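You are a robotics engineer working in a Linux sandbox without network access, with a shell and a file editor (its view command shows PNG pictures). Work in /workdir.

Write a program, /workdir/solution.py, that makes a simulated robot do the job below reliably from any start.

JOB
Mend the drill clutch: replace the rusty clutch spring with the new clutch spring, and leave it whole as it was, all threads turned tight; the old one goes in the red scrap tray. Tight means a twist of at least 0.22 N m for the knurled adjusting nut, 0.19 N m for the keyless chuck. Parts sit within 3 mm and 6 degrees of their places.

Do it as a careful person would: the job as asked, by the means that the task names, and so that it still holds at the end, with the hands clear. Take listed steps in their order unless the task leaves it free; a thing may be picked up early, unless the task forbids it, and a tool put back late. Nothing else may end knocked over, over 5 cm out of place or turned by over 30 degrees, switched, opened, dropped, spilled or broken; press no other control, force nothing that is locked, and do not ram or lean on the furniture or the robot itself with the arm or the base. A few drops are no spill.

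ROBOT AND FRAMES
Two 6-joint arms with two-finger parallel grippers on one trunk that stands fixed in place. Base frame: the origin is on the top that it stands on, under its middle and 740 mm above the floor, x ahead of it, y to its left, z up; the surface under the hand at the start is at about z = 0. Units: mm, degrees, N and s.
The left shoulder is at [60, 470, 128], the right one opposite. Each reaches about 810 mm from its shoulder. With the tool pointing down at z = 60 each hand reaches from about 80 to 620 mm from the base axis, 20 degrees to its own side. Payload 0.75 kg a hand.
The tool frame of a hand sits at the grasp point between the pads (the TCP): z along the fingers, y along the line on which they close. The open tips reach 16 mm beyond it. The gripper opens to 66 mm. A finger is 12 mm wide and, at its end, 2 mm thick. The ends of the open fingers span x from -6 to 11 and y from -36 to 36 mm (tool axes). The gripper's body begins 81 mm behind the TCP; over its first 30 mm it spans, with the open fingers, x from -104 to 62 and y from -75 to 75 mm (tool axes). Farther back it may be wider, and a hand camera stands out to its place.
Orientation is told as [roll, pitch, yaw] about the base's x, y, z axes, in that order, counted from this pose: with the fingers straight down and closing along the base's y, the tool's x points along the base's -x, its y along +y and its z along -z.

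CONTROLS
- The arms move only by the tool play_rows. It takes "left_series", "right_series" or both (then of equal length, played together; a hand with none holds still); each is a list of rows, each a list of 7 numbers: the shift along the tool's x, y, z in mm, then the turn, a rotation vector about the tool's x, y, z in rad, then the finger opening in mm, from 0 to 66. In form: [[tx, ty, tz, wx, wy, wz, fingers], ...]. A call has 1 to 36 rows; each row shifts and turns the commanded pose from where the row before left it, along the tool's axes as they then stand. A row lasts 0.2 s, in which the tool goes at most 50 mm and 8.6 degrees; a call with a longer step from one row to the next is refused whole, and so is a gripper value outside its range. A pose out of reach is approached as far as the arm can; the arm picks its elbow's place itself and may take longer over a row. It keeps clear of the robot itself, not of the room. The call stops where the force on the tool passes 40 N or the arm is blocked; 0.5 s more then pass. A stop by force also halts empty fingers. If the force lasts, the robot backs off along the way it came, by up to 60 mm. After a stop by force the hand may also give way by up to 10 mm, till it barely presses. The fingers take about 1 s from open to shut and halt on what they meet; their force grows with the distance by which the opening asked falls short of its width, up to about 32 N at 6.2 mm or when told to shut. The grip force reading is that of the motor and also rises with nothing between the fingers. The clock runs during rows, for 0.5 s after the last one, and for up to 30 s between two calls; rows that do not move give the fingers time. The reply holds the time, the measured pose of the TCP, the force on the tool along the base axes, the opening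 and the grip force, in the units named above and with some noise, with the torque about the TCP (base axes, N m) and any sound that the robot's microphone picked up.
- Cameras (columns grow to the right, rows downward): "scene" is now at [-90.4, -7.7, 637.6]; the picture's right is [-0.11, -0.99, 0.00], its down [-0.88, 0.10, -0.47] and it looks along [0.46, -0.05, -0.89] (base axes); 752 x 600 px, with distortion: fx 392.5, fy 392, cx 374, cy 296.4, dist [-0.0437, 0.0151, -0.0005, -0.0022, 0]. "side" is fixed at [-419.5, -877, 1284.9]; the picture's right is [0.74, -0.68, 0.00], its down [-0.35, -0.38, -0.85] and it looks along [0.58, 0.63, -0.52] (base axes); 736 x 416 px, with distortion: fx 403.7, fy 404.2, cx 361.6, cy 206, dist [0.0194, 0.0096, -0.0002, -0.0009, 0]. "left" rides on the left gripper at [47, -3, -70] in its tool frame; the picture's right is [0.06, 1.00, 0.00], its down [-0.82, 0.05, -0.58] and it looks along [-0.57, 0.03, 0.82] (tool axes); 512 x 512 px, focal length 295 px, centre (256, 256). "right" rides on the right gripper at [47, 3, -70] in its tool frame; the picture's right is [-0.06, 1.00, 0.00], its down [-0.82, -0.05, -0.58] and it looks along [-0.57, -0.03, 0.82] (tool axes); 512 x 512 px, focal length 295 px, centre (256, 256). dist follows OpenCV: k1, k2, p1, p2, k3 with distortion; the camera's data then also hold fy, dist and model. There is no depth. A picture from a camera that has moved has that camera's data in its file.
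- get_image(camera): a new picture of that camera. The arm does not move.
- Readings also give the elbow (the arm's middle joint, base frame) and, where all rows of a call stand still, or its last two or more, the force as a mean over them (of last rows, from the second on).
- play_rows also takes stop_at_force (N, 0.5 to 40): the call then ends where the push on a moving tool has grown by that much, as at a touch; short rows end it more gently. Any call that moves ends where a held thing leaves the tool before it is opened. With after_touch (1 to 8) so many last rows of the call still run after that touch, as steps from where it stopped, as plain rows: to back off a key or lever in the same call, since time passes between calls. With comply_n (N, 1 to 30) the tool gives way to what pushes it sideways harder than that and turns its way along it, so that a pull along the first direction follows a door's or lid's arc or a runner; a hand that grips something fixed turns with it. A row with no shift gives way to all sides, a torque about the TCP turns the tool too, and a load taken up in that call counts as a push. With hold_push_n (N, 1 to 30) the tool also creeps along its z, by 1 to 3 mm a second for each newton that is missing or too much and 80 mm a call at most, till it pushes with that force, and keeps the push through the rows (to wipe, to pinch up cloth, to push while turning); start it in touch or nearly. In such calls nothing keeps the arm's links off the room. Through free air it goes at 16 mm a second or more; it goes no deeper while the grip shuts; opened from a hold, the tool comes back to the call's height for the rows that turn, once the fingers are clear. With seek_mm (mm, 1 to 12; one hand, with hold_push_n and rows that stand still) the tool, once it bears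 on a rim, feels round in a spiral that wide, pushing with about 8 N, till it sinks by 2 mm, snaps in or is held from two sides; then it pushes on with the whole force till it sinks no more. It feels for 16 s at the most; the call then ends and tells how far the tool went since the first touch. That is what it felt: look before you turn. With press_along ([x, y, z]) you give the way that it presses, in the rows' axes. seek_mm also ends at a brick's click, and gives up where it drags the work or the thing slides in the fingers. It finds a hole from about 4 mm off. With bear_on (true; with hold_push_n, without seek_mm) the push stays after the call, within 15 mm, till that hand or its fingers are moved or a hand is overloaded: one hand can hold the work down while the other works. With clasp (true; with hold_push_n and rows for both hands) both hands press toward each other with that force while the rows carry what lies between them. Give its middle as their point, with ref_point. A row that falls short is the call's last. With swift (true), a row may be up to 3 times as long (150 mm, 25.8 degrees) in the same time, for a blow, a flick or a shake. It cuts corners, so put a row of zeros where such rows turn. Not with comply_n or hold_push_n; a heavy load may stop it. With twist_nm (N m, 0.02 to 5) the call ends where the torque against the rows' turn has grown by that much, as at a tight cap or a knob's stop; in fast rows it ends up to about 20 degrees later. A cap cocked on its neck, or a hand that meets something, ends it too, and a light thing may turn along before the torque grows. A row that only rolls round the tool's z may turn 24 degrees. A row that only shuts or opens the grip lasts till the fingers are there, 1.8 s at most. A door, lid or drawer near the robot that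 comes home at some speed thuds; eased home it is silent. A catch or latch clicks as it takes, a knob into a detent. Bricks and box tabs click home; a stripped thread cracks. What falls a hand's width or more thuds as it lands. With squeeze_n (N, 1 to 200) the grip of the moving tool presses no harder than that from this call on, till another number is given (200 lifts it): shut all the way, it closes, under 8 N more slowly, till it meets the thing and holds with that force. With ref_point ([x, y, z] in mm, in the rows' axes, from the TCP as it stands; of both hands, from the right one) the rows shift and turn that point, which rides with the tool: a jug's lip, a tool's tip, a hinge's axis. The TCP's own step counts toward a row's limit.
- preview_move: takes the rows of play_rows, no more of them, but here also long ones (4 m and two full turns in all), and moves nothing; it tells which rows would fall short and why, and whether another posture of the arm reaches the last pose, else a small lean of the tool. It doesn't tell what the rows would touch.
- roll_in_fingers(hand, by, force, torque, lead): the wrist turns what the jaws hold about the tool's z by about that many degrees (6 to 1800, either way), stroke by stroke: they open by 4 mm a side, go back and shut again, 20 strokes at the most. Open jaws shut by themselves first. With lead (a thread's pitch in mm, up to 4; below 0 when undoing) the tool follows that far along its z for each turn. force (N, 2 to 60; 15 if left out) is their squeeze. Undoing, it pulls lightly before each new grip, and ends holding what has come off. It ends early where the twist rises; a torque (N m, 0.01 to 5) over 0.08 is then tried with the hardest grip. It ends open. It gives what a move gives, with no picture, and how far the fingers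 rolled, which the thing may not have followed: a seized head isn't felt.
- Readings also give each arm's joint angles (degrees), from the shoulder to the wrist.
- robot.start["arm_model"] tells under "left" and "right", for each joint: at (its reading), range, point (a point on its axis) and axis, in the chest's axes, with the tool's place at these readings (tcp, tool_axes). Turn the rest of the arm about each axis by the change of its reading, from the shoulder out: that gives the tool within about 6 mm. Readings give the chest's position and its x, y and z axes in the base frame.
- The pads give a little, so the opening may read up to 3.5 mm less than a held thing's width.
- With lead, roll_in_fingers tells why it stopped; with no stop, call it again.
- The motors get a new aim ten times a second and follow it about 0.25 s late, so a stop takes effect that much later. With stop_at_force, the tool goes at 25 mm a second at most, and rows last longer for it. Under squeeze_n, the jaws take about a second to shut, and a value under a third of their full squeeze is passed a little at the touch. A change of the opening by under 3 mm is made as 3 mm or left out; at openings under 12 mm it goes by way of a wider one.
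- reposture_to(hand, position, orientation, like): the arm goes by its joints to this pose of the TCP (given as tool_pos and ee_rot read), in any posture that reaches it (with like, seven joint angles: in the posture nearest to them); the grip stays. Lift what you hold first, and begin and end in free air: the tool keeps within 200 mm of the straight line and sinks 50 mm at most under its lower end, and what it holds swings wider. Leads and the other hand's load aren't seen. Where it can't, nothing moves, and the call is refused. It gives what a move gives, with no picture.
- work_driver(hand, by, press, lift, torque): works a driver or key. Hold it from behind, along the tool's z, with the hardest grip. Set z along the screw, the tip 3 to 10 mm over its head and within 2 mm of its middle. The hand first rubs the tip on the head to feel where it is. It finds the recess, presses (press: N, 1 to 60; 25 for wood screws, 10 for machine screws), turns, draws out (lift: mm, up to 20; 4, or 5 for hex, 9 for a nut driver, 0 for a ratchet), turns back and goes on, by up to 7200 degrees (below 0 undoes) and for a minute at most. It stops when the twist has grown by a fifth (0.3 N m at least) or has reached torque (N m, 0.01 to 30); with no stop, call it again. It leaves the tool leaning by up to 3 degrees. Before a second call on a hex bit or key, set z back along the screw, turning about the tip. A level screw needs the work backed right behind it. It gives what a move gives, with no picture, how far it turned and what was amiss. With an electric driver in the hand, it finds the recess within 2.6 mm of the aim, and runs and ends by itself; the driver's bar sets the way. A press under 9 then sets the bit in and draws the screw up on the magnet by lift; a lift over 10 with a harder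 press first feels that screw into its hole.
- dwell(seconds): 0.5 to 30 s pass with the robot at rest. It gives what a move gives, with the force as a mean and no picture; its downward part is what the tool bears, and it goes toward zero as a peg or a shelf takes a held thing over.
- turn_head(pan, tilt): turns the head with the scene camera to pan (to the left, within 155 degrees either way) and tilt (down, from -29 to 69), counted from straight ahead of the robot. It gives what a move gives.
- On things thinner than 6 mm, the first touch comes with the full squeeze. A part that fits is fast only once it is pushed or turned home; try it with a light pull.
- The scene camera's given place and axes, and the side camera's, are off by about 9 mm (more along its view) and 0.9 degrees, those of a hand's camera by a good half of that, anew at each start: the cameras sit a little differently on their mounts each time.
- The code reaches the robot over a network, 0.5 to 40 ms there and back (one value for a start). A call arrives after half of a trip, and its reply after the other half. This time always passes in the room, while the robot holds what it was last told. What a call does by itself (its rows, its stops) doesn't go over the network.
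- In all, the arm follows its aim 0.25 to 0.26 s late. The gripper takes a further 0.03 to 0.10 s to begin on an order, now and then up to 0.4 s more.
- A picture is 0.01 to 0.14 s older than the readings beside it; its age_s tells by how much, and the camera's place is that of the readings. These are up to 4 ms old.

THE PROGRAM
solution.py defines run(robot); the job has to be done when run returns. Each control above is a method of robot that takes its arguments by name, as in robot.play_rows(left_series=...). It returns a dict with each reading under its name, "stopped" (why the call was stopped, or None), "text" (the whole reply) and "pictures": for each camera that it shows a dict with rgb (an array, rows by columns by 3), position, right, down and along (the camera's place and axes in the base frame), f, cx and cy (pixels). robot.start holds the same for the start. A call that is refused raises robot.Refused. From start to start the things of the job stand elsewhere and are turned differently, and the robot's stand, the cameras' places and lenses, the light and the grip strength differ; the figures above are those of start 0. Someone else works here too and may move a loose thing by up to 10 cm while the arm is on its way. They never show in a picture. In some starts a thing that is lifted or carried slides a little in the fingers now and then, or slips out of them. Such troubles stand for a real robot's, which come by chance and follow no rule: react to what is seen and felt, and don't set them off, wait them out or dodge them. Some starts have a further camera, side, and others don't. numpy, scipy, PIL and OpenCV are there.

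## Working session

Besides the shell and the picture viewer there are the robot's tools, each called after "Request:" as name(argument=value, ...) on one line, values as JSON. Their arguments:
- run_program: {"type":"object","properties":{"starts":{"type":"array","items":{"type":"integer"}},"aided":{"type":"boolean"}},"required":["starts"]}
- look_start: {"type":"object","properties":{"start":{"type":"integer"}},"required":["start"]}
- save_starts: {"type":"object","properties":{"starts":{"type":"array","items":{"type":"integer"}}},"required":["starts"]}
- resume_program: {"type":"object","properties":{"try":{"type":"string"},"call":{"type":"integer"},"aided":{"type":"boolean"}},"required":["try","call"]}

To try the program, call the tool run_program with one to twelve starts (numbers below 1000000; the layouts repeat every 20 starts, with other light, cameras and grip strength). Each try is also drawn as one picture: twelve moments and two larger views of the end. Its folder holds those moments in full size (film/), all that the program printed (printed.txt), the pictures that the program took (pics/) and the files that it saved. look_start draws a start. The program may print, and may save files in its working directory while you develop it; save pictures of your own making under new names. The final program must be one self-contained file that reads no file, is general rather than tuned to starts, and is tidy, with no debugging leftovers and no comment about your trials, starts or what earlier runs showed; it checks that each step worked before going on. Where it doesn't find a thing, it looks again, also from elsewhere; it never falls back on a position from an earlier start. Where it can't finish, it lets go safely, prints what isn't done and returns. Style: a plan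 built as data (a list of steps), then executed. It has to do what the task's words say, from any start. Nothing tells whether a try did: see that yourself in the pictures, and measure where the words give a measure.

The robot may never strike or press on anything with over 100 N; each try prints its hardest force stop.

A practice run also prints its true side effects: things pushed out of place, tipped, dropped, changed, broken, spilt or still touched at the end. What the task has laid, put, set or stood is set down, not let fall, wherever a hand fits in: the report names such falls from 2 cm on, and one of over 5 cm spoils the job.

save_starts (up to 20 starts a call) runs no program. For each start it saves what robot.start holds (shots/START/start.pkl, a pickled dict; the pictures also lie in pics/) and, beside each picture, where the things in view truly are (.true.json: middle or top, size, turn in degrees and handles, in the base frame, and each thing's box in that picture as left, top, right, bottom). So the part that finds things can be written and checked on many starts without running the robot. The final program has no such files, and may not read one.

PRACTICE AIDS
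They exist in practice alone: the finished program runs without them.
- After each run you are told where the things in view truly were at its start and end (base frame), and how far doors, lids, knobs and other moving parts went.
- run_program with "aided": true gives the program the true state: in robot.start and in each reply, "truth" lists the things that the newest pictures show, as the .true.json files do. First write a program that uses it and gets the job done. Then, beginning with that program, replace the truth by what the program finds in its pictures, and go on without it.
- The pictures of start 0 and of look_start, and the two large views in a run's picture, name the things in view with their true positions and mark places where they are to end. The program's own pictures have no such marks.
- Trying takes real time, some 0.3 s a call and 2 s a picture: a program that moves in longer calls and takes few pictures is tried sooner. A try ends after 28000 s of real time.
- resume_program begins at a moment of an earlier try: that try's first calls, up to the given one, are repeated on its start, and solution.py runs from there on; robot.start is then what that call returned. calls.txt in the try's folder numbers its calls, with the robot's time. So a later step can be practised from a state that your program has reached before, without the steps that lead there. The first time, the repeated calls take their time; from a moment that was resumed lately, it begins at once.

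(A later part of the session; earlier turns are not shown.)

```bash
cd /workdir; cat src/c_vision.py
```

```text
# ---------------------------------------------------------------- pictures

GOOD_MATCH = 0.3


class Picture:
    """A picture with its colours balanced on the green mat and sorted into classes."""

    def __init__(self, data):
        rgb = np.asarray(data['rgb'], np.float32).copy()
        red, green, blue = rgb[::3, ::3].reshape(-1, 3).T
        mat = (green > 1.5 * red) & (green > 1.08 * blue) & (green > 45)
        if mat.sum() > 500:
            rgb *= np.float32([54, 110, 88]) / np.median(np.c_[red, green, blue][mat], axis=0)
        red, green, blue = cv2.split(cv2.GaussianBlur(rgb, (0, 0), 0.7))
        cool, bluish = (green - red) / (green + red + 12), (blue - green) / (blue + green + 12)
        brightness = (red + green + blue) / 3
        plain = ramp(np.abs(cool), 0.2, 0.13) * ramp(np.abs(bluish), 0.16, 0.1)
        classes = {
            'green': ramp(cool, 0.13, 0.2) * ramp(bluish, 0.02, -0.03),
            'blue': ramp(bluish, 0.09, 0.16) * ramp(cool, 0.05, 0.12),
            'red': ramp(cool, -0.28, -0.38),
            'brass': ramp(bluish, -0.2, -0.3) * ramp(cool, -0.3, -0.22),
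            'rust': ramp(cool, -0.12, -0.18) * ramp(cool, -0.46, -0.38),
            'plain': plain,
            'grey': plain * ramp(brightness, 60, 80),
            'dark': plain * ramp(brightness, 125, 105),
            'light': ramp(brightness, 80, 130),
            'black': ramp(brightness, 32, 22),
        }
        classes['coloured'] = np.max([classes[name] for name in ('green', 'blue', 'red')], axis=0)
        self.classes = {**classes, **{'not ' + name: 1 - c for name, c in classes.items()}}
        self.rgb, self.cool = rgb, cool
        self.size = np.array(rgb.shape[1::-1])
        self.focal = np.array([data['f'], data.get('fy', data['f'])], float)
        self.centre = np.array([data['cx'], data['cy']]) - 0.5
        self.distortion = data.get('dist')
        self.pose = from_axes([data['right'], data['down'], data['along']], data['position'])
        self.blockers = []  # solids in front of the scene, each with its pose in camera axes
        self.clear = np.ones(rgb.shape[:2], bool)

    def project(self, points):
        """Pixels of points that are given in the camera's axes."""
        flat = np.clip(points[..., :2] / np.maximum(points[..., 2:], 1e-3), -3, 3)
        if self.distortion is not None:
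            k1, k2, p1, p2 = self.distortion[:4]
            x, y = flat[..., :1], flat[..., 1:]
            r2 = np.minimum(x * x + y * y, 2)
            flat = (flat * (1 + k1 * r2 + k2 * r2 * r2 + 2 * p1 * y + 2 * p2 * x)
                    + r2 * np.array([p2, p1]))
        return self.centre + self.focal * flat

    def within(self, pixels):
        return ((pixels > 3) & (pixels < self.size - 4)).all(-1)

    def sample(self, image, pixels):
        """Interpolate an image at a table of pixels."""
        return cv2.remap(image, pixels.astype(np.float32), None, cv2.INTER_LINEAR,
                         borderMode=cv2.BORDER_REPLICATE)

    def share(self, colour, points):
        """How far each group of points in the base frame shows a colour; unseen ones add doubt."""
        pixels = self.project(apply(inverse(self.pose), points))
        x, y = np.moveaxis(np.clip(pixels.round().astype(int), 0, self.size - 1), -1, 0)
        seen = self.within(pixels) & self.clear[y, x]
        return np.average(np.where(seen, self.classes[colour][y, x], 0.3), axis=-1,
                          weights=np.where(seen, 1, 0.25))

    def mask(self, blockers):
        """Rule out the pixels that these solids cover."""
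        pixels = grid(*(np.arange(2, length, 4) for length in self.size))
        far = 1000 * np.c_[(pixels - self.centre) / self.focal, np.ones(len(pixels))]
        coarse = self.unblocked(far, blockers).reshape(self.size[0] // 4, -1).T
        self.clear &= coarse.repeat(4, axis=0).repeat(4, axis=1)

    def unblocked(self, points, blockers=None):
        free = self.within(self.project(points))
        for solid, frame in blockers or self.blockers:
            back = np.linalg.inv(frame)
            free &= ~solid.hides(back[:3, 3], apply(back, points), 1.5)
        return free

    def normals(self, points, tangents):
        along = self.project(points + 1e-3 * tangents) - self.project(points)
        return along[:, ::-1] * [1, -1] / (np.linalg.norm(along, axis=1)[:, None] + 1e-12)

    def trace(self, pixels, normals, colours, reach):
        """Find the border of two colours along each normal; tell where, and whether it is."""
        offsets = np.arange(-reach - 4, reach + 5)
        lines = pixels[:, None] + normals[:, None] * offsets[:, None]
        inner, outer = (self.sample(self.classes[colour], lines) for colour in colours)
        gate = ((inner[:, :-8] + inner[:, 1:-7] + inner[:, 2:-6])
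                * (outer[:, 6:-2] + outer[:, 7:-1] + outer[:, 8:]) / 9)
        shades = self.sample(self.rgb, lines)
        jump = np.linalg.norm(shades[:, 5:-3] - shades[:, 3:-5], axis=2)
        jump /= jump.max(1, keepdims=True) + 1e-6
        merit = (gate > 0.6) * (gate + 0.5 * jump) * (1 - 0.3 * np.abs(offsets[4:-4]) / reach)
        found = pixels + normals * offsets[4:-4][merit.argmax(1)][:, None]
        image = 100 * self.cool if colours[0] == 'grey' else self.rgb
        for _ in range(2):
            lines = found[:, None] + normals[:, None] * np.arange(-3.5, 3.6, 0.5)[:, None]
            shades = np.atleast_3d(self.sample(image, lines))
            shades = shades - shades[:, :3].mean(1, keepdims=True)
            span = shades[:, -3:].mean(1, keepdims=True)
            crossed = np.clip((shades * span).sum(2) / ((span * span).sum(2) + 1e-6), 0, 1)
            found = found + normals * 0.5 * (0.5 - crossed[:, 2:-2]).sum(1, keepdims=True)
        return found - normals * EDGE_BIAS[colours[0]], (merit.max(1) > 0) & self.within(found)

    def edge_tensor(self, blur):
        smooth = cv2.GaussianBlur(np.sqrt(self.rgb), (0, 0), blur)
        dx, dy = (cv2.Sobel(smooth, -1, *order, scale=blur / 8) for order in ((1, 0), (0, 1)))
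        return np.dstack([(dx * dx).sum(2), (dx * dy).sum(2), (dy * dy).sum(2)])


def search(picture, marks, places, yaws=(0,)):
    """The score and pose of the best among these places and yaws for a thing's marks."""
    best = 0.0, None
    for yaw in yaws:
        scores = np.mean([picture.share(colour, places[:, None] + apply(turn('z', yaw), points))
                          for colour, points in marks], axis=0)
        if best[1] is None or scores.max() > best[0]:
            top = places[scores.argmax()]
            alike = (scores > scores.max() - 0.01) & (apart(places, top) < 20)
            best = scores.max(), shift(*places[alike].mean(0)) @ turn('z', yaw)
    return best


def places_near(centre, reach, spacing):
    offsets = np.arange(-reach, reach + spacing / 2, spacing)
    return centre + grid(offsets, offsets, [0])


def fit_outline(picture, body, colour, place, reach, margin):
    """Slide a body till its outline best parts its colour from the rest; returns score and pose."""
    eye = apply(inverse(place), picture.pose[:3, 3])
    spacing = np.ptp(body.vertices[:, 0]) / 10 / np.linalg.norm(eye)
    points, runs = body.outline(eye, spacing)
    out = np.cross(runs, points - eye)
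    side = np.sign((out * (points - body.vertices.mean(0))).sum(1))
    out *= (margin * side / np.linalg.norm(out, axis=1))[:, None]
    rot = place[:3, :3]
    marks = [(colour, (points - out) @ rot.T), ('not ' + colour, (points + out) @ rot.T)]
    score, found = search(picture, marks, places_near(place[:3, 3], reach, margin))
    return score, pose(rot, found[:3, 3])


def fit_tray(picture, tray, place):
    """Refine a tray's place and heading; returns score and pose."""
    for reach, margin, swings in (42, 6, range(0, 180, 10)), (6, 3, range(-6, 7, 2)):
        score, place = max((fit_outline(picture, tray.body, tray.colour, place @ turn('z', swing),
                                        reach, margin) for swing in swings), key=merit)
    return score, place


def drill_curves(picture, camera):
    """The visible outlines of the plate and clamps for a camera in the drill's frame."""
    eye = camera[:3, 3]
    for solid in DRILL:
        if solid.colours:
            points, tangents = solid.outline(eye, 4 / picture.focal[0])
            seen = picture.unblocked(apply(inverse(camera), points))
            for other in DRILL:
                if other is not solid:
                    seen &= ~other.hides(eye, points)
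            yield points[seen], tangents[seen], solid.colours


def finger_curves(opening):
    """The outlines of both fingers in the tool frame."""
    shares = np.linspace(0, 0.95, 30), np.linspace(0.2, 0.8, 5), np.linspace(0.08, 1, 22)
    for side in 1, -1:
        corners = (FINGER + [0, opening / 2, 0]) * [1, side, 1]
        for start, run, share in zip(corners, np.diff(corners, axis=0), shares):
            tangents = np.tile(run * side, (len(share), 1))
            yield start + run * share[:, None], tangents, ('plain', 'coloured')


@dataclass
class Fix:
    """A measured camera pose, its information matrix, and the edge points behind it."""
    camera: np.ndarray
    information: np.ndarray
    support: int
    expected: int


def fit_camera(picture, curves, guess, reaches, spread=(15, 0.1)):
    """Move the camera from a guess till the curves for that camera lie on their edges."""
    prior = np.diag(np.repeat(spread, 3) ** -2.0)
    camera = guess
    for reach in reaches:
        matches, expected = [], 0
        for points, tangents, colours in curves(camera):
            if len(points):
                local = apply(inverse(camera), points)
                normals = picture.normals(local, tangents @ camera[:3, :3])
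                found, good = picture.trace(picture.project(local), normals, colours, reach)
                matches.append(np.c_[points, found, normals][good])
                expected += len(points)
        if sum(map(len, matches)) < 12:
            return Fix(guess, np.zeros((6, 6)), 0, expected)
        points, found, normals = np.split(np.vstack(matches), [3, 5], axis=1)
        for sweep in range(5):
            local = apply(inverse(camera), points)
            miss = ((picture.project(local) - found) * normals).sum(1)
            slope = np.c_[normals, -(normals * local[:, :2]).sum(1) / local[:, 2]]
            slope *= picture.focal[0] / local[:, 2:]
            jacobian = -np.c_[slope, np.cross(local, slope)]
            weight = (1 + (miss / max(0.6, reach / (2 + sweep))) ** 2) ** -2 * 40 / (1 + reach ** 2)
            information = jacobian.T @ (jacobian * weight[:, None])
            pull = jacobian.T @ (weight * miss) + prior @ step_between(guess, camera)
            camera = camera @ motion(-np.linalg.solve(information + prior, pull))
    return Fix(camera, information, int((np.abs(miss) < 1).sum()), expected)


def fit_camera_widely(picture, curves, guess, swing):
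    """Fit from several guesses, turned by up to swing (rad), and keep the best supported."""
    turns = (0, 0), (swing, 0), (-swing, 0), (0, swing), (0, -swing)
    return max((fit_camera(picture, curves, guess @ motion(np.r_[0, 0, 0, by, 0]),
                           (24, 16, 10, 6, 4, 3)) for by in turns), key=lambda fix: fix.support)


def fit_part(picture, part, guess, slack):
    """Match a part's rims and outline near a guess of its pose in the camera's axes.

    slack limits the search along the part's x, y and z, and in degrees about its y.
    Returns the mean edge strength (0 to 1) and the pose.
    """
    slack = np.array(slack, float)
    pixel = np.linalg.norm(guess[:3, 3]) / picture.focal[0]
    best, reach, quality = np.zeros(4), slack, 0.0
    for blur in 2.4, 1.4, 0.9:
        placed = guess @ shift(*best[:3]) @ turn('y', best[3])
        eye = inverse(placed)[:3, 3]
        points = np.vstack([circle(radius, z, 48) for radius, z in part.rims])
        tangents = np.cross(UP, points)
        seen = ~part.body.hides(eye, points, -0.7)
        flanks, runs = part.body.outline(eye, 0.02)
        steep = np.abs(runs[:, 2]) > 5
        points, tangents = np.r_[points[seen], flanks[steep]], np.r_[tangents[seen], runs[steep]]
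        seen = picture.unblocked(apply(placed, points))
        if seen.sum() < 20:
            return 0.0, guess
        points = points[seen]
        nx, ny = picture.normals(apply(placed, points), tangents[seen] @ placed[:3, :3].T).T
        across, along = np.c_[nx * nx, 2 * nx * ny, ny * ny], np.c_[ny * ny, -2 * nx * ny, nx * nx]
        spacing = blur ** 1.5 * pixel * np.array([0.8, 0.8, 1.2, 2.5])
        counts = np.minimum(np.ceil(reach / spacing), 20)
        trials = best + grid(*(np.arange(-n, n + 1) for n in counts)) * reach / np.maximum(counts, 1)
        tensor, scores = picture.edge_tensor(blur), []
        for batch in np.array_split(trials, len(trials) // 1000 + 1):
            rots = Rotation.from_rotvec(np.radians(batch[:, 3:]) * [0, 1, 0]).as_matrix()
            moved = points @ rots.transpose(0, 2, 1) + batch[:, None, :3]
            edges = picture.sample(tensor, picture.project(apply(guess, moved)))
            strong, weak = (np.sqrt(np.abs((edges * way).sum(2))) for way in (across, along))
            strength = np.maximum(strong - weak, 0)
            scores.append((strength / (strength + 0.4)).mean(1))
        scores = np.concatenate(scores)
        favoured = scores - 0.01 * ((trials / np.maximum(slack, 1)) ** 2).sum(1)
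        best, quality = trials[favoured.argmax()], scores[favoured.argmax()]
        reach = np.minimum(slack, 1.3 * spacing)
    return quality, guess @ shift(*best[:3]) @ turn('y', best[3])




def fit_resting(picture, part, near):
    """The merit and pose of a loose part near a place, be it upright, lying or on its head."""
    def rated(place, reach, margin):
        score, place = fit_outline(picture, part.body, part.colour, place, reach, margin)
        eye = apply(inverse(place), picture.pose[:3, 3])
        for colour, radius, z, weight in part.telltales:
            band = circle(radius, z, 90)
            seen = ~part.body.hides(eye, band, -0.7)
            if seen.any():
                score += weight * seen.mean() * picture.share(colour, apply(place, band[seen]))
        return score, place

    results = []
    for tipped in (0, 90, 180) if part.telltales else (0, 90):
        directions, swings = (range(0, 360, 15), range(-10, 11, 4)) if tipped == 90 else ([0], [0])
        _, place = max((rated(shift(*near) @ part.resting(tipped, direction), 15 + part.height / 2, 3)
                        for direction in directions), key=merit)
        score, place = max((rated(about(apply(place, part.middle), turn('z', swing)) @ place, 3, 1.5)
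                            for swing in swings), key=merit)
        quality, _ = fit_part(picture, part, inverse(picture.pose) @ place, (2, 2, 2, 0))
        results.append((score + quality + 0.06 * (tipped == 0), place))
    note('resting', part.name, [round(float(r[0]), 2) for r in results]) #DEV
    return max(results, key=merit)
```

```bash
cd /workdir; cat src/d_arm.py
```

```text
# ---------------------------------------------------------------- the arms

MOVING_JOINTS = [0, 1, 3, 4, 5, 6]
FINGERTIPS = np.array([0.0, 0.0, 16.0])
STRETCH = 598.0  # the longest useful distance from shoulder to wrist
ROLL_LIMIT = 172.0
WRIST_LIMITS = np.array([100, 121, 168])
STIFFNESS = np.array([3000, 3700, 3500, 3000, 4000, np.inf])  # N mm per degree

# The arm model's unknowns: joint offsets, the shoulder's place and lean, the camera's mount.
MODEL_SPREAD = np.r_[6, 2, 2, 5, 2, 3, 40, 40, 4, np.radians([0.6, 0.6, 0.3]),
                     4, 4, 4, np.radians([0.6] * 3)]


class Arm:
    """One arm: its true pose as calibrated from pictures, and moves that allow for its play."""

    def __init__(self, cell, side):
        start, sign = cell.robot.start, 1 if side == 'left' else -1
        model = start['arm_model'][side]
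        chest = from_axes(start['chest axes'], start['chest position'])
        self.cell, self.side = cell, side
        self.pivots = apply(chest, np.array(model['point'])[MOVING_JOINTS])
        axes = np.array(model['axis'])[MOVING_JOINTS] @ chest[:3, :3].T
        self.signs = np.r_[np.sign(axes[0, 2]), 1, 1, 1, 1, np.sign(axes[5, 2])]
        self.axes = axes * (self.signs / np.linalg.norm(axes, axis=1))[:, None]
        self.zero = self.signs * np.take(model['at'], MOVING_JOINTS)
        self.zero_tool = chest @ from_axes(model['tool_axes'], model['tcp'])
        self.shoulder = self.pivots[1]
        self.hand_length = np.linalg.norm(self.zero_tool[:3, 3] - self.pivots[4])
        self.design_mount = shift(47.2, -2.9 * sign, -70.2) @ turn('xyz', [-35.1, 0, 90 - 3.45 * sign])
        self.model = np.zeros(18)
        self.drill_fixes, self.finger_fixes = [], []
        self.read(start)
        self.goal, self.aim, self.in_step = self.joints, self.joints, False
        self.trim = np.zeros(3)  # what is added to the command to make up for a load
        self.opening = WIDE_OPEN
        self.part = self.hold = None  # what is in the fingers, and its pose in the tool frame
        self.spin = 0.0  # how far that part is turned against the tool

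    # Kinematics

    def forward(self, joints):
        """The nominal tool pose, and its Jacobian in the tool's axes per degree."""
        rots = Rotation.from_rotvec(self.axes * np.radians(joints - self.zero)[:, None]).as_matrix()
        link, axes, pivots = np.eye(4), [], []
        for rot, axis, pivot in zip(rots, self.axes, self.pivots):
            axes.append(link[:3, :3] @ axis)
            pivots.append(apply(link, pivot))
            link = link @ pose(rot, pivot - rot @ pivot)
        tool = link @ self.zero_tool
        rates = np.cross(axes, tool[:3, 3] - pivots) @ tool[:3, :3], axes @ tool[:3, :3]
        return tool, np.radians(np.hstack(rates).T)

    def backward(self, target, seed):
        joints, scale = np.array(seed, float), np.repeat([1, 200], 3)
        for _ in range(40):
            tool, jacobian = self.forward(joints)
            jacobian *= scale[:, None]
            change = np.linalg.solve(jacobian.T @ jacobian + 1e-3 * np.eye(6),
                                     jacobian.T @ (scale * step_between(tool, target)))
            joints += change * min(1, 12 / (np.abs(change).max() + 1e-9))
            if np.abs(change).max() < 1e-3:
                break
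        return joints

    @property
    def stand(self):
        return about(self.shoulder, motion(self.model[6:12]))

    @property
    def mount(self):
        return self.design_mount @ motion(self.model[12:])

    def tool_at(self, joints):
        return self.stand @ self.forward(joints + self.model[:6])[0]

    @property
    def tool(self):
        return self.tool_at(self.joints)

    @property
    def point(self):
        """What is steered, in the tool frame: the foot of a held part, else the fingertips."""
        return FINGERTIPS if self.part is None else self.hold[:3, 3]

    def azimuth(self, position):
        return bearing(position - apply(self.stand, self.shoulder))

    def reaches(self, target):
        wrist = apply(inverse(self.stand) @ target, [0, 0, -self.hand_length])
        return np.linalg.norm(wrist - self.shoulder) < STRETCH

    def can_take(self, target):
        """Whether a tool pose is in reach, with the wrist's joints clear of their limits."""
        return self.reaches(target) and (np.abs(self.joints_for(target)[3:]) < WRIST_LIMITS).all()

    def upright(self, position, roll=0.0):
        """An upright frame at a position that faces away from the shoulder, but for the roll."""
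        return shift(*position) @ turn('z', self.azimuth(position) + roll)

    def hand_pose(self, tips, roll=0.0, lean=0.0, pad=3.0):
        """The tool pose with the fingertips at a place, so far along their pads."""
        return (self.upright(tips, roll) @ turn('y', -lean) @ pose(FINGERS_DOWN)
                @ shift(*-FINGERTIPS) @ shift(x=-pad))

    def carry_pose(self, foot, roll=0.0):
        """The tool pose that holds the part upright with its foot at a place."""
        return self.upright(foot, roll) @ inverse(self.hold)

    def lean_for(self, tips):
        """The least outward lean with which the fingertips reach a place."""
        return next((lean for lean in range(45) if self.reaches(self.hand_pose(tips, 0, lean))), 90)

    def joints_for(self, target):
        """The joint readings for a tool pose, which leans outward if it is out of reach."""
        point = apply(target, self.point)
        azimuth = self.azimuth(point)
        pivot = shift(*point) @ turn('z', azimuth)
        for lean in np.arange(0, 60, 0.5):
            leaning = pivot @ turn('y', -lean) @ inverse(pivot) @ target
            if self.reaches(leaning):
                seed = [azimuth, 0, 80, 0, 85, wrap(heading(target) - azimuth)]
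                return self.backward(inverse(self.stand) @ leaning, seed) - self.model[:6]
        raise Failure(f'the {self.side} arm does not reach {point.round()}')

    # Calibration

    def calibrate(self):
        """Fit the arm's model to all camera fixes, trusting those from like postures most."""
        def weights(fix, mm, degrees):
            floor = np.diag(np.repeat([mm, np.radians(degrees)], 3) ** -2.0)
            return floor - floor @ np.linalg.solve(fix.information + floor, floor)

        for _ in range(3):
            terms, mount, stand = [], self.mount, self.stand
            for fix in self.finger_fixes:
                terms.append((np.eye(6, 18, 12), step_between(mount, fix.camera),
                              weights(fix, 0.3, 0.2)))
            for joints, fix in self.drill_fixes:
                tool, rates = self.forward(joints + self.model[:6])
                camera = stand @ tool @ mount
                unlike = np.linalg.norm((joints - self.joints) * [1, 1, 0.7, 1, 0.7, 0.15])
                jacobian = np.c_[adjoint(inverse(mount)) @ rates,
                                 adjoint(inverse(camera) @ shift(*self.shoulder)), np.eye(6)]
                terms.append((jacobian, step_between(camera, fix.camera),
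                              weights(fix, 0.3 + 0.015 * unlike, 0.07 + 0.003 * unlike)))
            normal, pull = np.diag(MODEL_SPREAD ** -2), -self.model / MODEL_SPREAD ** 2
            for jacobian, miss, weight in terms:
                weight = weight / np.sqrt(1 + miss @ weight @ miss / 12)
                normal += jacobian.T @ weight @ jacobian
                pull += jacobian.T @ weight @ miss
            self.model += np.linalg.solve(normal, pull)

    def look(self):
        """Take a picture, and learn from the fingers and the drill in it."""
        picture = self.cell.picture(self.side)
        if self.part is None and len(self.finger_fixes) < 6:
            self.learn_fingers(picture)
        view = inverse(self.mount)
        picture.blockers = [(FINGER_BODY, view @ np.diag([1, side, 1, 1]) @ shift(y=self.width / 2))
                            for side in (1, -1)]
        if self.part is not None:
            picture.blockers.append((self.part.body, view @ self.hold))
        picture.pose = self.tool @ self.mount
        picture.mask(picture.blockers)
        if self.cell.drill is not None:
            self.learn_drill(picture, self.cell.drill)
        picture.pose = self.tool @ self.mount
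        del picture.blockers[2:]
        if self.drill_fixes:
            picture.mask([(solid, inverse(picture.pose) @ self.cell.drill) for solid in DRILL[1:]])
            self.cell.learn_bench(picture)
        return picture

    def learn_fingers(self, picture):
        def curves(_):
            return finger_curves(self.width)

        if self.finger_fixes:
            fix = fit_camera(picture, curves, self.mount, (8, 5, 3), (4, 0.01))
        else:
            fix = fit_camera(picture, curves, self.mount, (40, 28, 18, 10, 5, 3), (4, 0.01))
        note('finger fix', fix.support) #DEV
        if fix.support > 45:
            self.finger_fixes.append(fix)
            self.calibrate()

    def learn_drill(self, picture, drill):
        if self.drill_fixes:
            fix = fit_camera(picture, lambda camera: drill_curves(picture, camera),
                             inverse(drill) @ picture.pose,
                             (16, 10, 6, 4, 3) if len(self.drill_fixes) < 4 else (7, 4, 3))
        else:
            fix = sight_drill(picture, places_near(drill[:3, 3], 72, 12),
                              heading(drill) + np.arange(-16, 17, 8))
        note('drill', fix.support, fix.expected, lambda: fixerr(self, drill @ fix.camera, picture)) #DEV
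        if fix.support > max(40, 0.55 * fix.expected):
            fix.camera = drill @ fix.camera
            self.drill_fixes.append((self.joints, fix))
            self.calibrate()

    # Readings and commands

    def read(self, reply):
        told = turn('xyz', reply[self.side + '_ee_rot']) @ pose(FINGERS_DOWN)
        told[:3, 3] = reply[self.side + '_tool_pos']
        angles = np.take(reply[self.side + '_joint angles'], MOVING_JOINTS)
        self.joints = self.backward(told, self.signs * angles)
        self.width = reply[self.side + '_width']
        self.twist = reply[self.side + '_torque'][2]

    def send(self, rows, **options):
        """Play rows; returns why they were stopped, or None."""
        for first in range(0, len(rows), 36):
            series = np.array(rows[first:first + 36], float).tolist()
            reply = self.cell.call('play_rows', **{self.side + '_series': series}, **options)
            if reply['stopped'] or 'short by' in reply['text']:
                self.goal, self.in_step = self.joints, False
                return reply['stopped'] or 'out of reach'
        return None

    def command(self, aim):
        """Set the commanded posture outright; rows only add to it, and their errors add up."""
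        tool = self.forward(aim)[0]
        angles = Rotation.from_matrix(tool[:3, :3] @ FINGERS_DOWN).as_euler('xyz', degrees=True)
        self.in_step = False
        reply = self.cell.call('reposture_to', hand=self.side, position=tool[:3, 3].tolist(),
                               orientation=angles.tolist(),
                               like=np.insert(self.signs * aim, 2, 0).tolist())
        if reply['stopped']:
            raise Mishap(f'the {self.side} arm was stopped: {reply["stopped"]}')
        self.aim, self.in_step = aim, True

    def get_in_step(self):
        """Make the commanded posture known again after a stop."""
        if not self.in_step:
            self.goal, self.trim = self.joints, np.zeros(3)
            self.command(self.aim_for(self.goal, self.goal))

    def aim_for(self, goal, now, push=0.0):
        """The command that brings the sagging, sticking joints to a goal and then pushes down."""
        tool, jacobian = self.forward(goal)
        far = (np.linalg.norm((tool[:3, 3] - self.shoulder)[:2]) - 400) / 100
        droop = np.array([0, -0.88 - 0.25 * far, -0.49 - 0.06 * far, 0, 0.04, 0])
        play = np.array([0.19, 0.74 + 0.19 * far, 0.47, 0.2, 0.25, 0.2])
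        lead = play * np.clip((goal - now) / [0.05, 0.1, 0.15, 0.08, 0.3, 0.1], -1, 1)
        load = np.degrees(jacobian[:3].T @ (-push * tool[2, :3])) / STIFFNESS
        trim = np.linalg.solve(jacobian, np.r_[self.trim @ tool[:3, :3], 0, 0, 0])
        aim = goal + droop + lead + load + trim
        aim[5] = np.clip(aim[5], -ROLL_LIMIT, ROLL_LIMIT)
        return aim

    def rows_to(self, aim):
        """The rows from the present command to a new one."""
        first, last = self.forward(self.aim)[0], self.forward(aim)[0]
        count = int(max(np.linalg.norm(last[:3, 3] - first[:3, 3]) / 45,
                        np.abs(aim - self.aim)[3:].sum() / 8,
                        np.degrees(np.linalg.norm(step_between(first, last)[3:])) / 8)) + 1
        tools = [self.forward(joints)[0] for joints in np.linspace(self.aim, aim, count + 1)]
        self.aim = aim
        return [[*step_between(*pair), self.opening] for pair in zip(tools, tools[1:])]

    def between(self, first, second, share):
        """The joints on the way between two postures, with the tool going round the shoulder."""
        x, y, z = np.transpose([self.forward(joints)[0][:3, 3] - self.shoulder
                                for joints in (first, second)])
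        radius, angle, height = np.array([np.hypot(x, y), np.unwrap(np.arctan2(y, x)), z]) @ [
            1 - share, share]
        joints = first + (second - first) * share
        tool = self.forward(joints)[0]
        tool[:3, 3] = self.shoulder + [radius * np.cos(angle), radius * np.sin(angle), height]
        return self.backward(tool, joints)

    def move(self, *targets, pace=30.0, push=0.0):
        """Go through tool poses at a pace in mm a row."""
        self.get_in_step()
        rows, now = [], self.joints
        for target in targets:
            begin, self.goal = now, self.joints_for(target)
            way = self.forward(self.goal)[0][:3, 3] - self.forward(begin)[0][:3, 3]
            count = int(np.linalg.norm(way) / pace) + 1
            for share in np.arange(1, count + 1) / count:
                joints = self.between(begin, self.goal, share)
                rows += self.rows_to(self.aim_for(joints, now, push))
                now = joints
        rows += [[0] * 6 + [self.opening]] * (len(rows) > 2)
        stop = self.send(rows)
        note('move', self.side, len(rows), apply(self.tool, self.point), 'miss', self.miss(target), self.goal - self.joints, stop) #DEV
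        if stop:
            raise Mishap(f'the {self.side} arm was stopped: {stop}')

    def miss(self, target):
        return apply(self.tool, self.point) - apply(target, self.point)

    def settle(self, target, within=0.8, height=1.5, tries=4):
        """Correct the pose in free air till the steered point is on its target."""
        self.goal = self.joints_for(target)
        for _ in range(tries):
            self.command(self.aim_for(self.goal, self.joints))
            miss = self.miss(target)
            note('settle', self.side, apply(self.tool, self.point), 'miss', miss, self.goal - self.joints, 'trim', self.trim) #DEV
            if np.hypot(*miss[:2]) < within and abs(miss[2]) < height:
                break
            self.trim = np.clip(self.trim - 0.4 * miss, -4, 4)

    def roll_to(self, angle, rise=0.0, push=0.0, **options):
        """Turn the wrist joint, anticlockwise from above as it grows; returns why it stopped."""
        self.get_in_step()
        rows = self.rows_to(self.aim_for(self.goal, self.goal, push))
        degrees = angle - self.aim[5]
        count = int(abs(degrees) / 21) + 1
        rows += [[0, 0, -rise / count, 0, 0, -np.radians(degrees / count), self.opening]] * count
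        rolled = np.r_[self.goal[:5], angle], np.r_[self.aim[:5], angle]
        self.goal, self.aim = (self.backward(self.forward(joints)[0] @ shift(z=-rise), joints)
                               for joints in rolled)
        stop = self.send(rows, **options)
        note('roll', self.side, angle, round(self.joints[5], 1), apply(self.tool, self.point), self.goal - self.joints, 'w', self.width, 'T', self.twist, stop) #DEV
        return stop

    def relax(self):
        """Stop pressing on anything, without moving."""
        self.get_in_step()
        self.goal = self.joints
        self.send(self.rows_to(self.aim_for(self.goal, self.goal)))

    def fingers(self, opening, **options):
        self.opening = opening
        self.send([[0] * 6 + [opening]], **options)
        note('fingers', opening, self.width, apply(self.tool, FINGERTIPS)) #DEV


def sight_drill(picture, places, yaws):
    """Search for the drill by its colours, then fix the camera in the drill's frame."""
    _, rough = search(picture, DRILL_MARKS, places, yaws)
    return fit_camera_widely(picture, lambda camera: drill_curves(picture, camera),
                             inverse(rough) @ picture.pose, 0.03)
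```

```bash
cd /workdir; cat src/e_cell.py
```

```text
# ---------------------------------------------------------------- the workplace

BENCH = grid(np.arange(-250, 751, 10), np.arange(-750, 751, 10), [0])
VIEW_HEIGHT = 290.0
LOOSE_THING_RANGE = 130.0
GOOD_REST = 1.12
TRAY_YAWS = range(0, 180, 15)


class Cell:
    """The robot, and what it has found out about the things around it."""

    def __init__(self, robot):
        self.robot = robot
        self.arms = [Arm(self, side) for side in ('left', 'right')]
        self.worker = self.active = None
        self.drill = None
        self.places = {}  # the pose of each tray, and of each part that is not in a hand
        self.bare = np.zeros(len(BENCH), bool)
        self.heard = ''

    def call(self, name, **arguments):
        try:
            reply = getattr(self.robot, name)(**arguments)
        except self.robot.Refused as refusal:
            raise Mishap(f'{name} was refused: {refusal}') from None
        if name != 'get_image':
            for arm in self.arms:
                arm.read(reply)
        self.heard += ''.join(line for line in reply['text'].splitlines() if 'heard' in line)
        return reply

    def picture(self, camera):
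        return Picture(self.call('get_image', camera=camera)['pictures'][camera])

    # What is where

    def position(self, thing):
        return self.places[thing][:3, 3]

    def middle(self, part):
        return apply(self.places[part], part.middle)

    def axis(self, z):
        return apply(self.drill, z * UP)

    def on_spindle(self, thing):
        return thing in self.places and self.position(thing)[2] > 100

    def holder(self, part):
        return next((arm for arm in self.arms if arm.part is part), None)

    @property
    def top(self):
        return max([SPINDLE_TOP] + [self.position(part)[2] + part.height
                                    for part in self.places if self.on_spindle(part)])

    def learn_bench(self, picture):
        self.bare |= picture.share('green', BENCH[:, None]) > 0.8

    def clearance(self, points, ignored=None):
        """How far points are from the known things, and from where the bench was never seen."""
        solids = [(solid, self.drill) for solid in DRILL]
        solids += [(solid, place) for thing, place in self.places.items() if thing is not ignored
                   for solid in thing.solids]
        known = np.min([solid.distance(apply(inverse(place), points)) for solid, place in solids], 0)
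        unseen = BENCH[~self.bare]
        for solid, place in [(DRILL[0], self.drill), *((t.body, p) for t, p in self.places.items())]:
            unseen = unseen[solid.distance(apply(inverse(place), unseen)) > 25]
        return np.minimum(known, cKDTree(unseen[:, :2]).query(points[..., :2])[0] - 3)

    def roomiest(self, arm, part, options):
        """The best of these ways to hold a part, each a cost and a tool pose, for the open hand."""
        points, needed = np.split(hand_points(2 * part.radius, part.opening), [3], axis=1)
        hands = np.array([apply(tool, points) for _, tool, *_ in options])
        above_bench = np.where(points[:, 2] < -50, hands[..., 2], np.inf)
        room = (np.minimum(self.clearance(hands, part), above_bench) / needed.T).min(1).clip(max=3)
        for index in np.argsort([option[0] for option in options] - 10 * room):
            if room[index] >= 1 and arm.can_take(options[index][1]):
                note('roomiest', options[index][0], options[index][2:], room[index]) #DEV
                return options[index][1:]
        raise Mishap(f'the {arm.side} hand finds no room at the {part.name}')

    def free_spots(self, arm):
        """Some free places of the bench near the drill, each after its cost."""
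        spots = BENCH[self.bare & (BENCH[:, :2] % 20 == 10).all(1)]
        radius = apart(spots, apply(arm.stand, arm.shoulder))
        spots = spots[(radius > 195) & (radius < 450)]
        for thing, place in self.places.items():
            spots = spots[thing.body.distance(apply(inverse(place), spots)) > 45]
        if not len(spots):
            raise Failure('no free place was seen on the bench')
        costs = 0.02 * apart(spots, self.axis(0)) - 0.15 * self.clearance(spots).clip(max=120)
        return [(costs[index], spots[index]) for index in costs.argsort()[:16]]

    def carrier(self, *places):
        """The arm that reaches these places with the least lean, and that lean."""
        arm = min(self.arms, key=lambda arm: (max(map(arm.lean_for, places)),
                                              apart(places[0], arm.shoulder)))
        return arm, max(map(arm.lean_for, places))

    # Getting about

    def use(self, arm):
        """Clear the way for an arm, and calibrate it on the drill if that is yet to be done."""
        for other in self.arms:
            if other is not arm:
                self.rest(other)
        if len(arm.drill_fixes) < 3:
            self.calibrate(arm)

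    def rest(self, arm):
        home = at_height(arm.shoulder, 310) + [240, 0, 0]
        if np.linalg.norm(apply(arm.tool, FINGERTIPS) - home) > 40:
            self.travel(arm, arm.hand_pose(home))

    def calibrate(self, arm):
        """Look at the drill, and at the bench on both sides of it, from several postures."""
        stations = ((220, 0, 0), (200, 35, 0), (200, -35, 0), (330, 0, 30), (400, 0, -30),
                    (300, 20, -20), (300, -20, 20), (280, 0, 0), (380, 0, 0))
        for count, (radius, swing, roll) in enumerate(stations, 1):
            tips = arm.shoulder + apply(turn('z', arm.azimuth(self.axis(0)) + swing), [radius, 0, 0])
            self.travel(arm, arm.hand_pose(at_height(tips, VIEW_HEIGHT), roll))
            picture = arm.look()
            if len(arm.drill_fixes) > 1 and not swing:
                for tray in SCRAP_TRAY, SPARES_TRAY:
                    self.spot_tray(picture, tray)
            if count >= 5 and len(arm.drill_fixes) >= 3 and arm.finger_fixes:
                return
        raise Failure(f'the {arm.side} hand camera did not make out the drill')

    def travel(self, arm, target):
        """Go to a tool pose at a height that clears the drill, unless it is a short hop."""
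        here, there = apply(arm.tool, arm.point), apply(target, arm.point)
        level = max(here[2], there[2])
        if apart(here, there) > 25:
            level = max(level, self.top + 15)
        way = [shift(z=level - here[2]) @ arm.tool] * int(level > here[2] + 8)
        way += [shift(z=level - there[2]) @ target] * int(level > there[2] + 8)
        arm.trim = np.zeros(3)
        arm.move(*way, target)

    # Looking for things

    def overviews(self):
        """Pictures of the whole bench: those at hand first, then new ones from other places."""
        fixed = [name for name in ('scene', 'side') if name in self.robot.start['pictures']]
        for name in fixed:
            yield Picture(self.robot.start['pictures'][name])
        if 'head pan, tilt' in self.robot.start:
            for pan in 35, -35, 0:
                self.call('turn_head', pan=pan, tilt=58)
                yield self.picture('scene')
        for arm in self.arms:
            self.travel(arm, arm.hand_pose(at_height(arm.shoulder * [1, 0.6, 1], 310) + [150, 0, 0]))
            yield arm.look()
            self.rest(arm)

    def views(self, arm, near):
        """Hand pictures of the bench: of a place first, then around it ever farther out."""
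        shoulder = apply(arm.stand, arm.shoulder)
        first = (60, 0) if arm.part is None else (-25, 0)
        for short, swing in first, (130, 0), (60, 20), (60, -20), (160, 40), (160, -40), (-60, 0):
            radius = np.clip(apart(near, shoulder) - short, 170, 540)
            tips = shoulder + apply(turn('z', arm.azimuth(near) + swing), [radius, 0, 0])
            tips[2] = self.top + 20 if (short, swing) == first else VIEW_HEIGHT
            self.travel(arm, arm.hand_pose(tips))
            yield arm.look()

    def spot_tray(self, picture, tray, reach=LOOSE_THING_RANGE):
        """Look for a tray near its last place, and note where it is if it is seen."""
        places = places_near(self.position(tray), reach, 10)
        score, place = fit_tray(picture, tray, search(picture, tray.marks, places, TRAY_YAWS)[1])
        note('tray', tray.name, round(score, 2), place[:2, 3], wrap(heading(place))) #DEV
        if score > 0.8:
            self.places[tray] = place
        return score > 0.8

    def floor(self, position):
        """The height of what a loose part at a position rests on."""
        floors = [(tray.body, self.places[tray], TRAY_FLOOR) for tray in (SCRAP_TRAY, SPARES_TRAY)]
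        for solid, place, height in [*floors, (DRILL[0], self.drill, PLATE_TOP)]:
            if solid.distance(apply(inverse(place), at_height(position, 3))) < 0:
                return height
        return 0.0

    def match(self, picture, part, position, slack):
        """The quality of the best match of an upright part near a position, and where it is."""
        quality, found = fit_part(picture, part, inverse(picture.pose) @ shift(*position), slack)
        note('match', part.name, round(quality, 2), position, apply(picture.pose, found[:3, 3]), lambda: show(picture, part, found)) #DEV
        return quality, apply(picture.pose, found[:3, 3])

    def spot_part(self, picture, part, near, reach):
        """Look for a loose part, and note how it rests if it is seen."""
        places = places_near(at_height(near, 2), reach, 4)
        for other in self.places:
            if isinstance(other, Part) and other is not part:
                places = places[apart(places, self.middle(other)) > other.radius + 10]
        best = GOOD_REST, None
        for _ in range(6):
            if best[0] > GOOD_REST + 0.4 or not len(places):
                break
            score, place = search(picture, part.marks, places)
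            note('spot', part.name, round(score, 2), place[:3, 3]) #DEV
            if score < 0.72:
                break
            position = at_height(place[:3, 3], self.floor(place[:3, 3]))
            best = max(best, fit_resting(picture, part, position), key=merit)
            places = places[apart(places, position) > 40]
        if best[1] is not None:
            kept = turn('z', heading(self.places[part]) * (fall(best[1]) < 1))
            self.places[part] = best[1] @ kept
            note('found', part.name, best[0], self.middle(part), fall(best[1]), bearing(best[1][:3, 2])) #DEV
        return best[1] is not None

    def move_record(self, part, position):
        self.places[part] = pose(self.places.get(part, np.eye(4))[:3, :3], position)

    def find(self, part, arm):
        """Find a loose part again, from as many places as it takes, and with both arms."""
        near = self.middle(part)
        for seeker in sorted(self.arms, key=lambda other: other is not arm):
            self.use(seeker)
            for count, picture in enumerate(self.views(seeker, near)):
                for tray in SCRAP_TRAY, SPARES_TRAY:
                    self.spot_tray(picture, tray)
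                if self.spot_part(picture, part, near, 400 if count else LOOSE_THING_RANGE):
                    return
        raise Failure(f'the {part.name} was not found')
```

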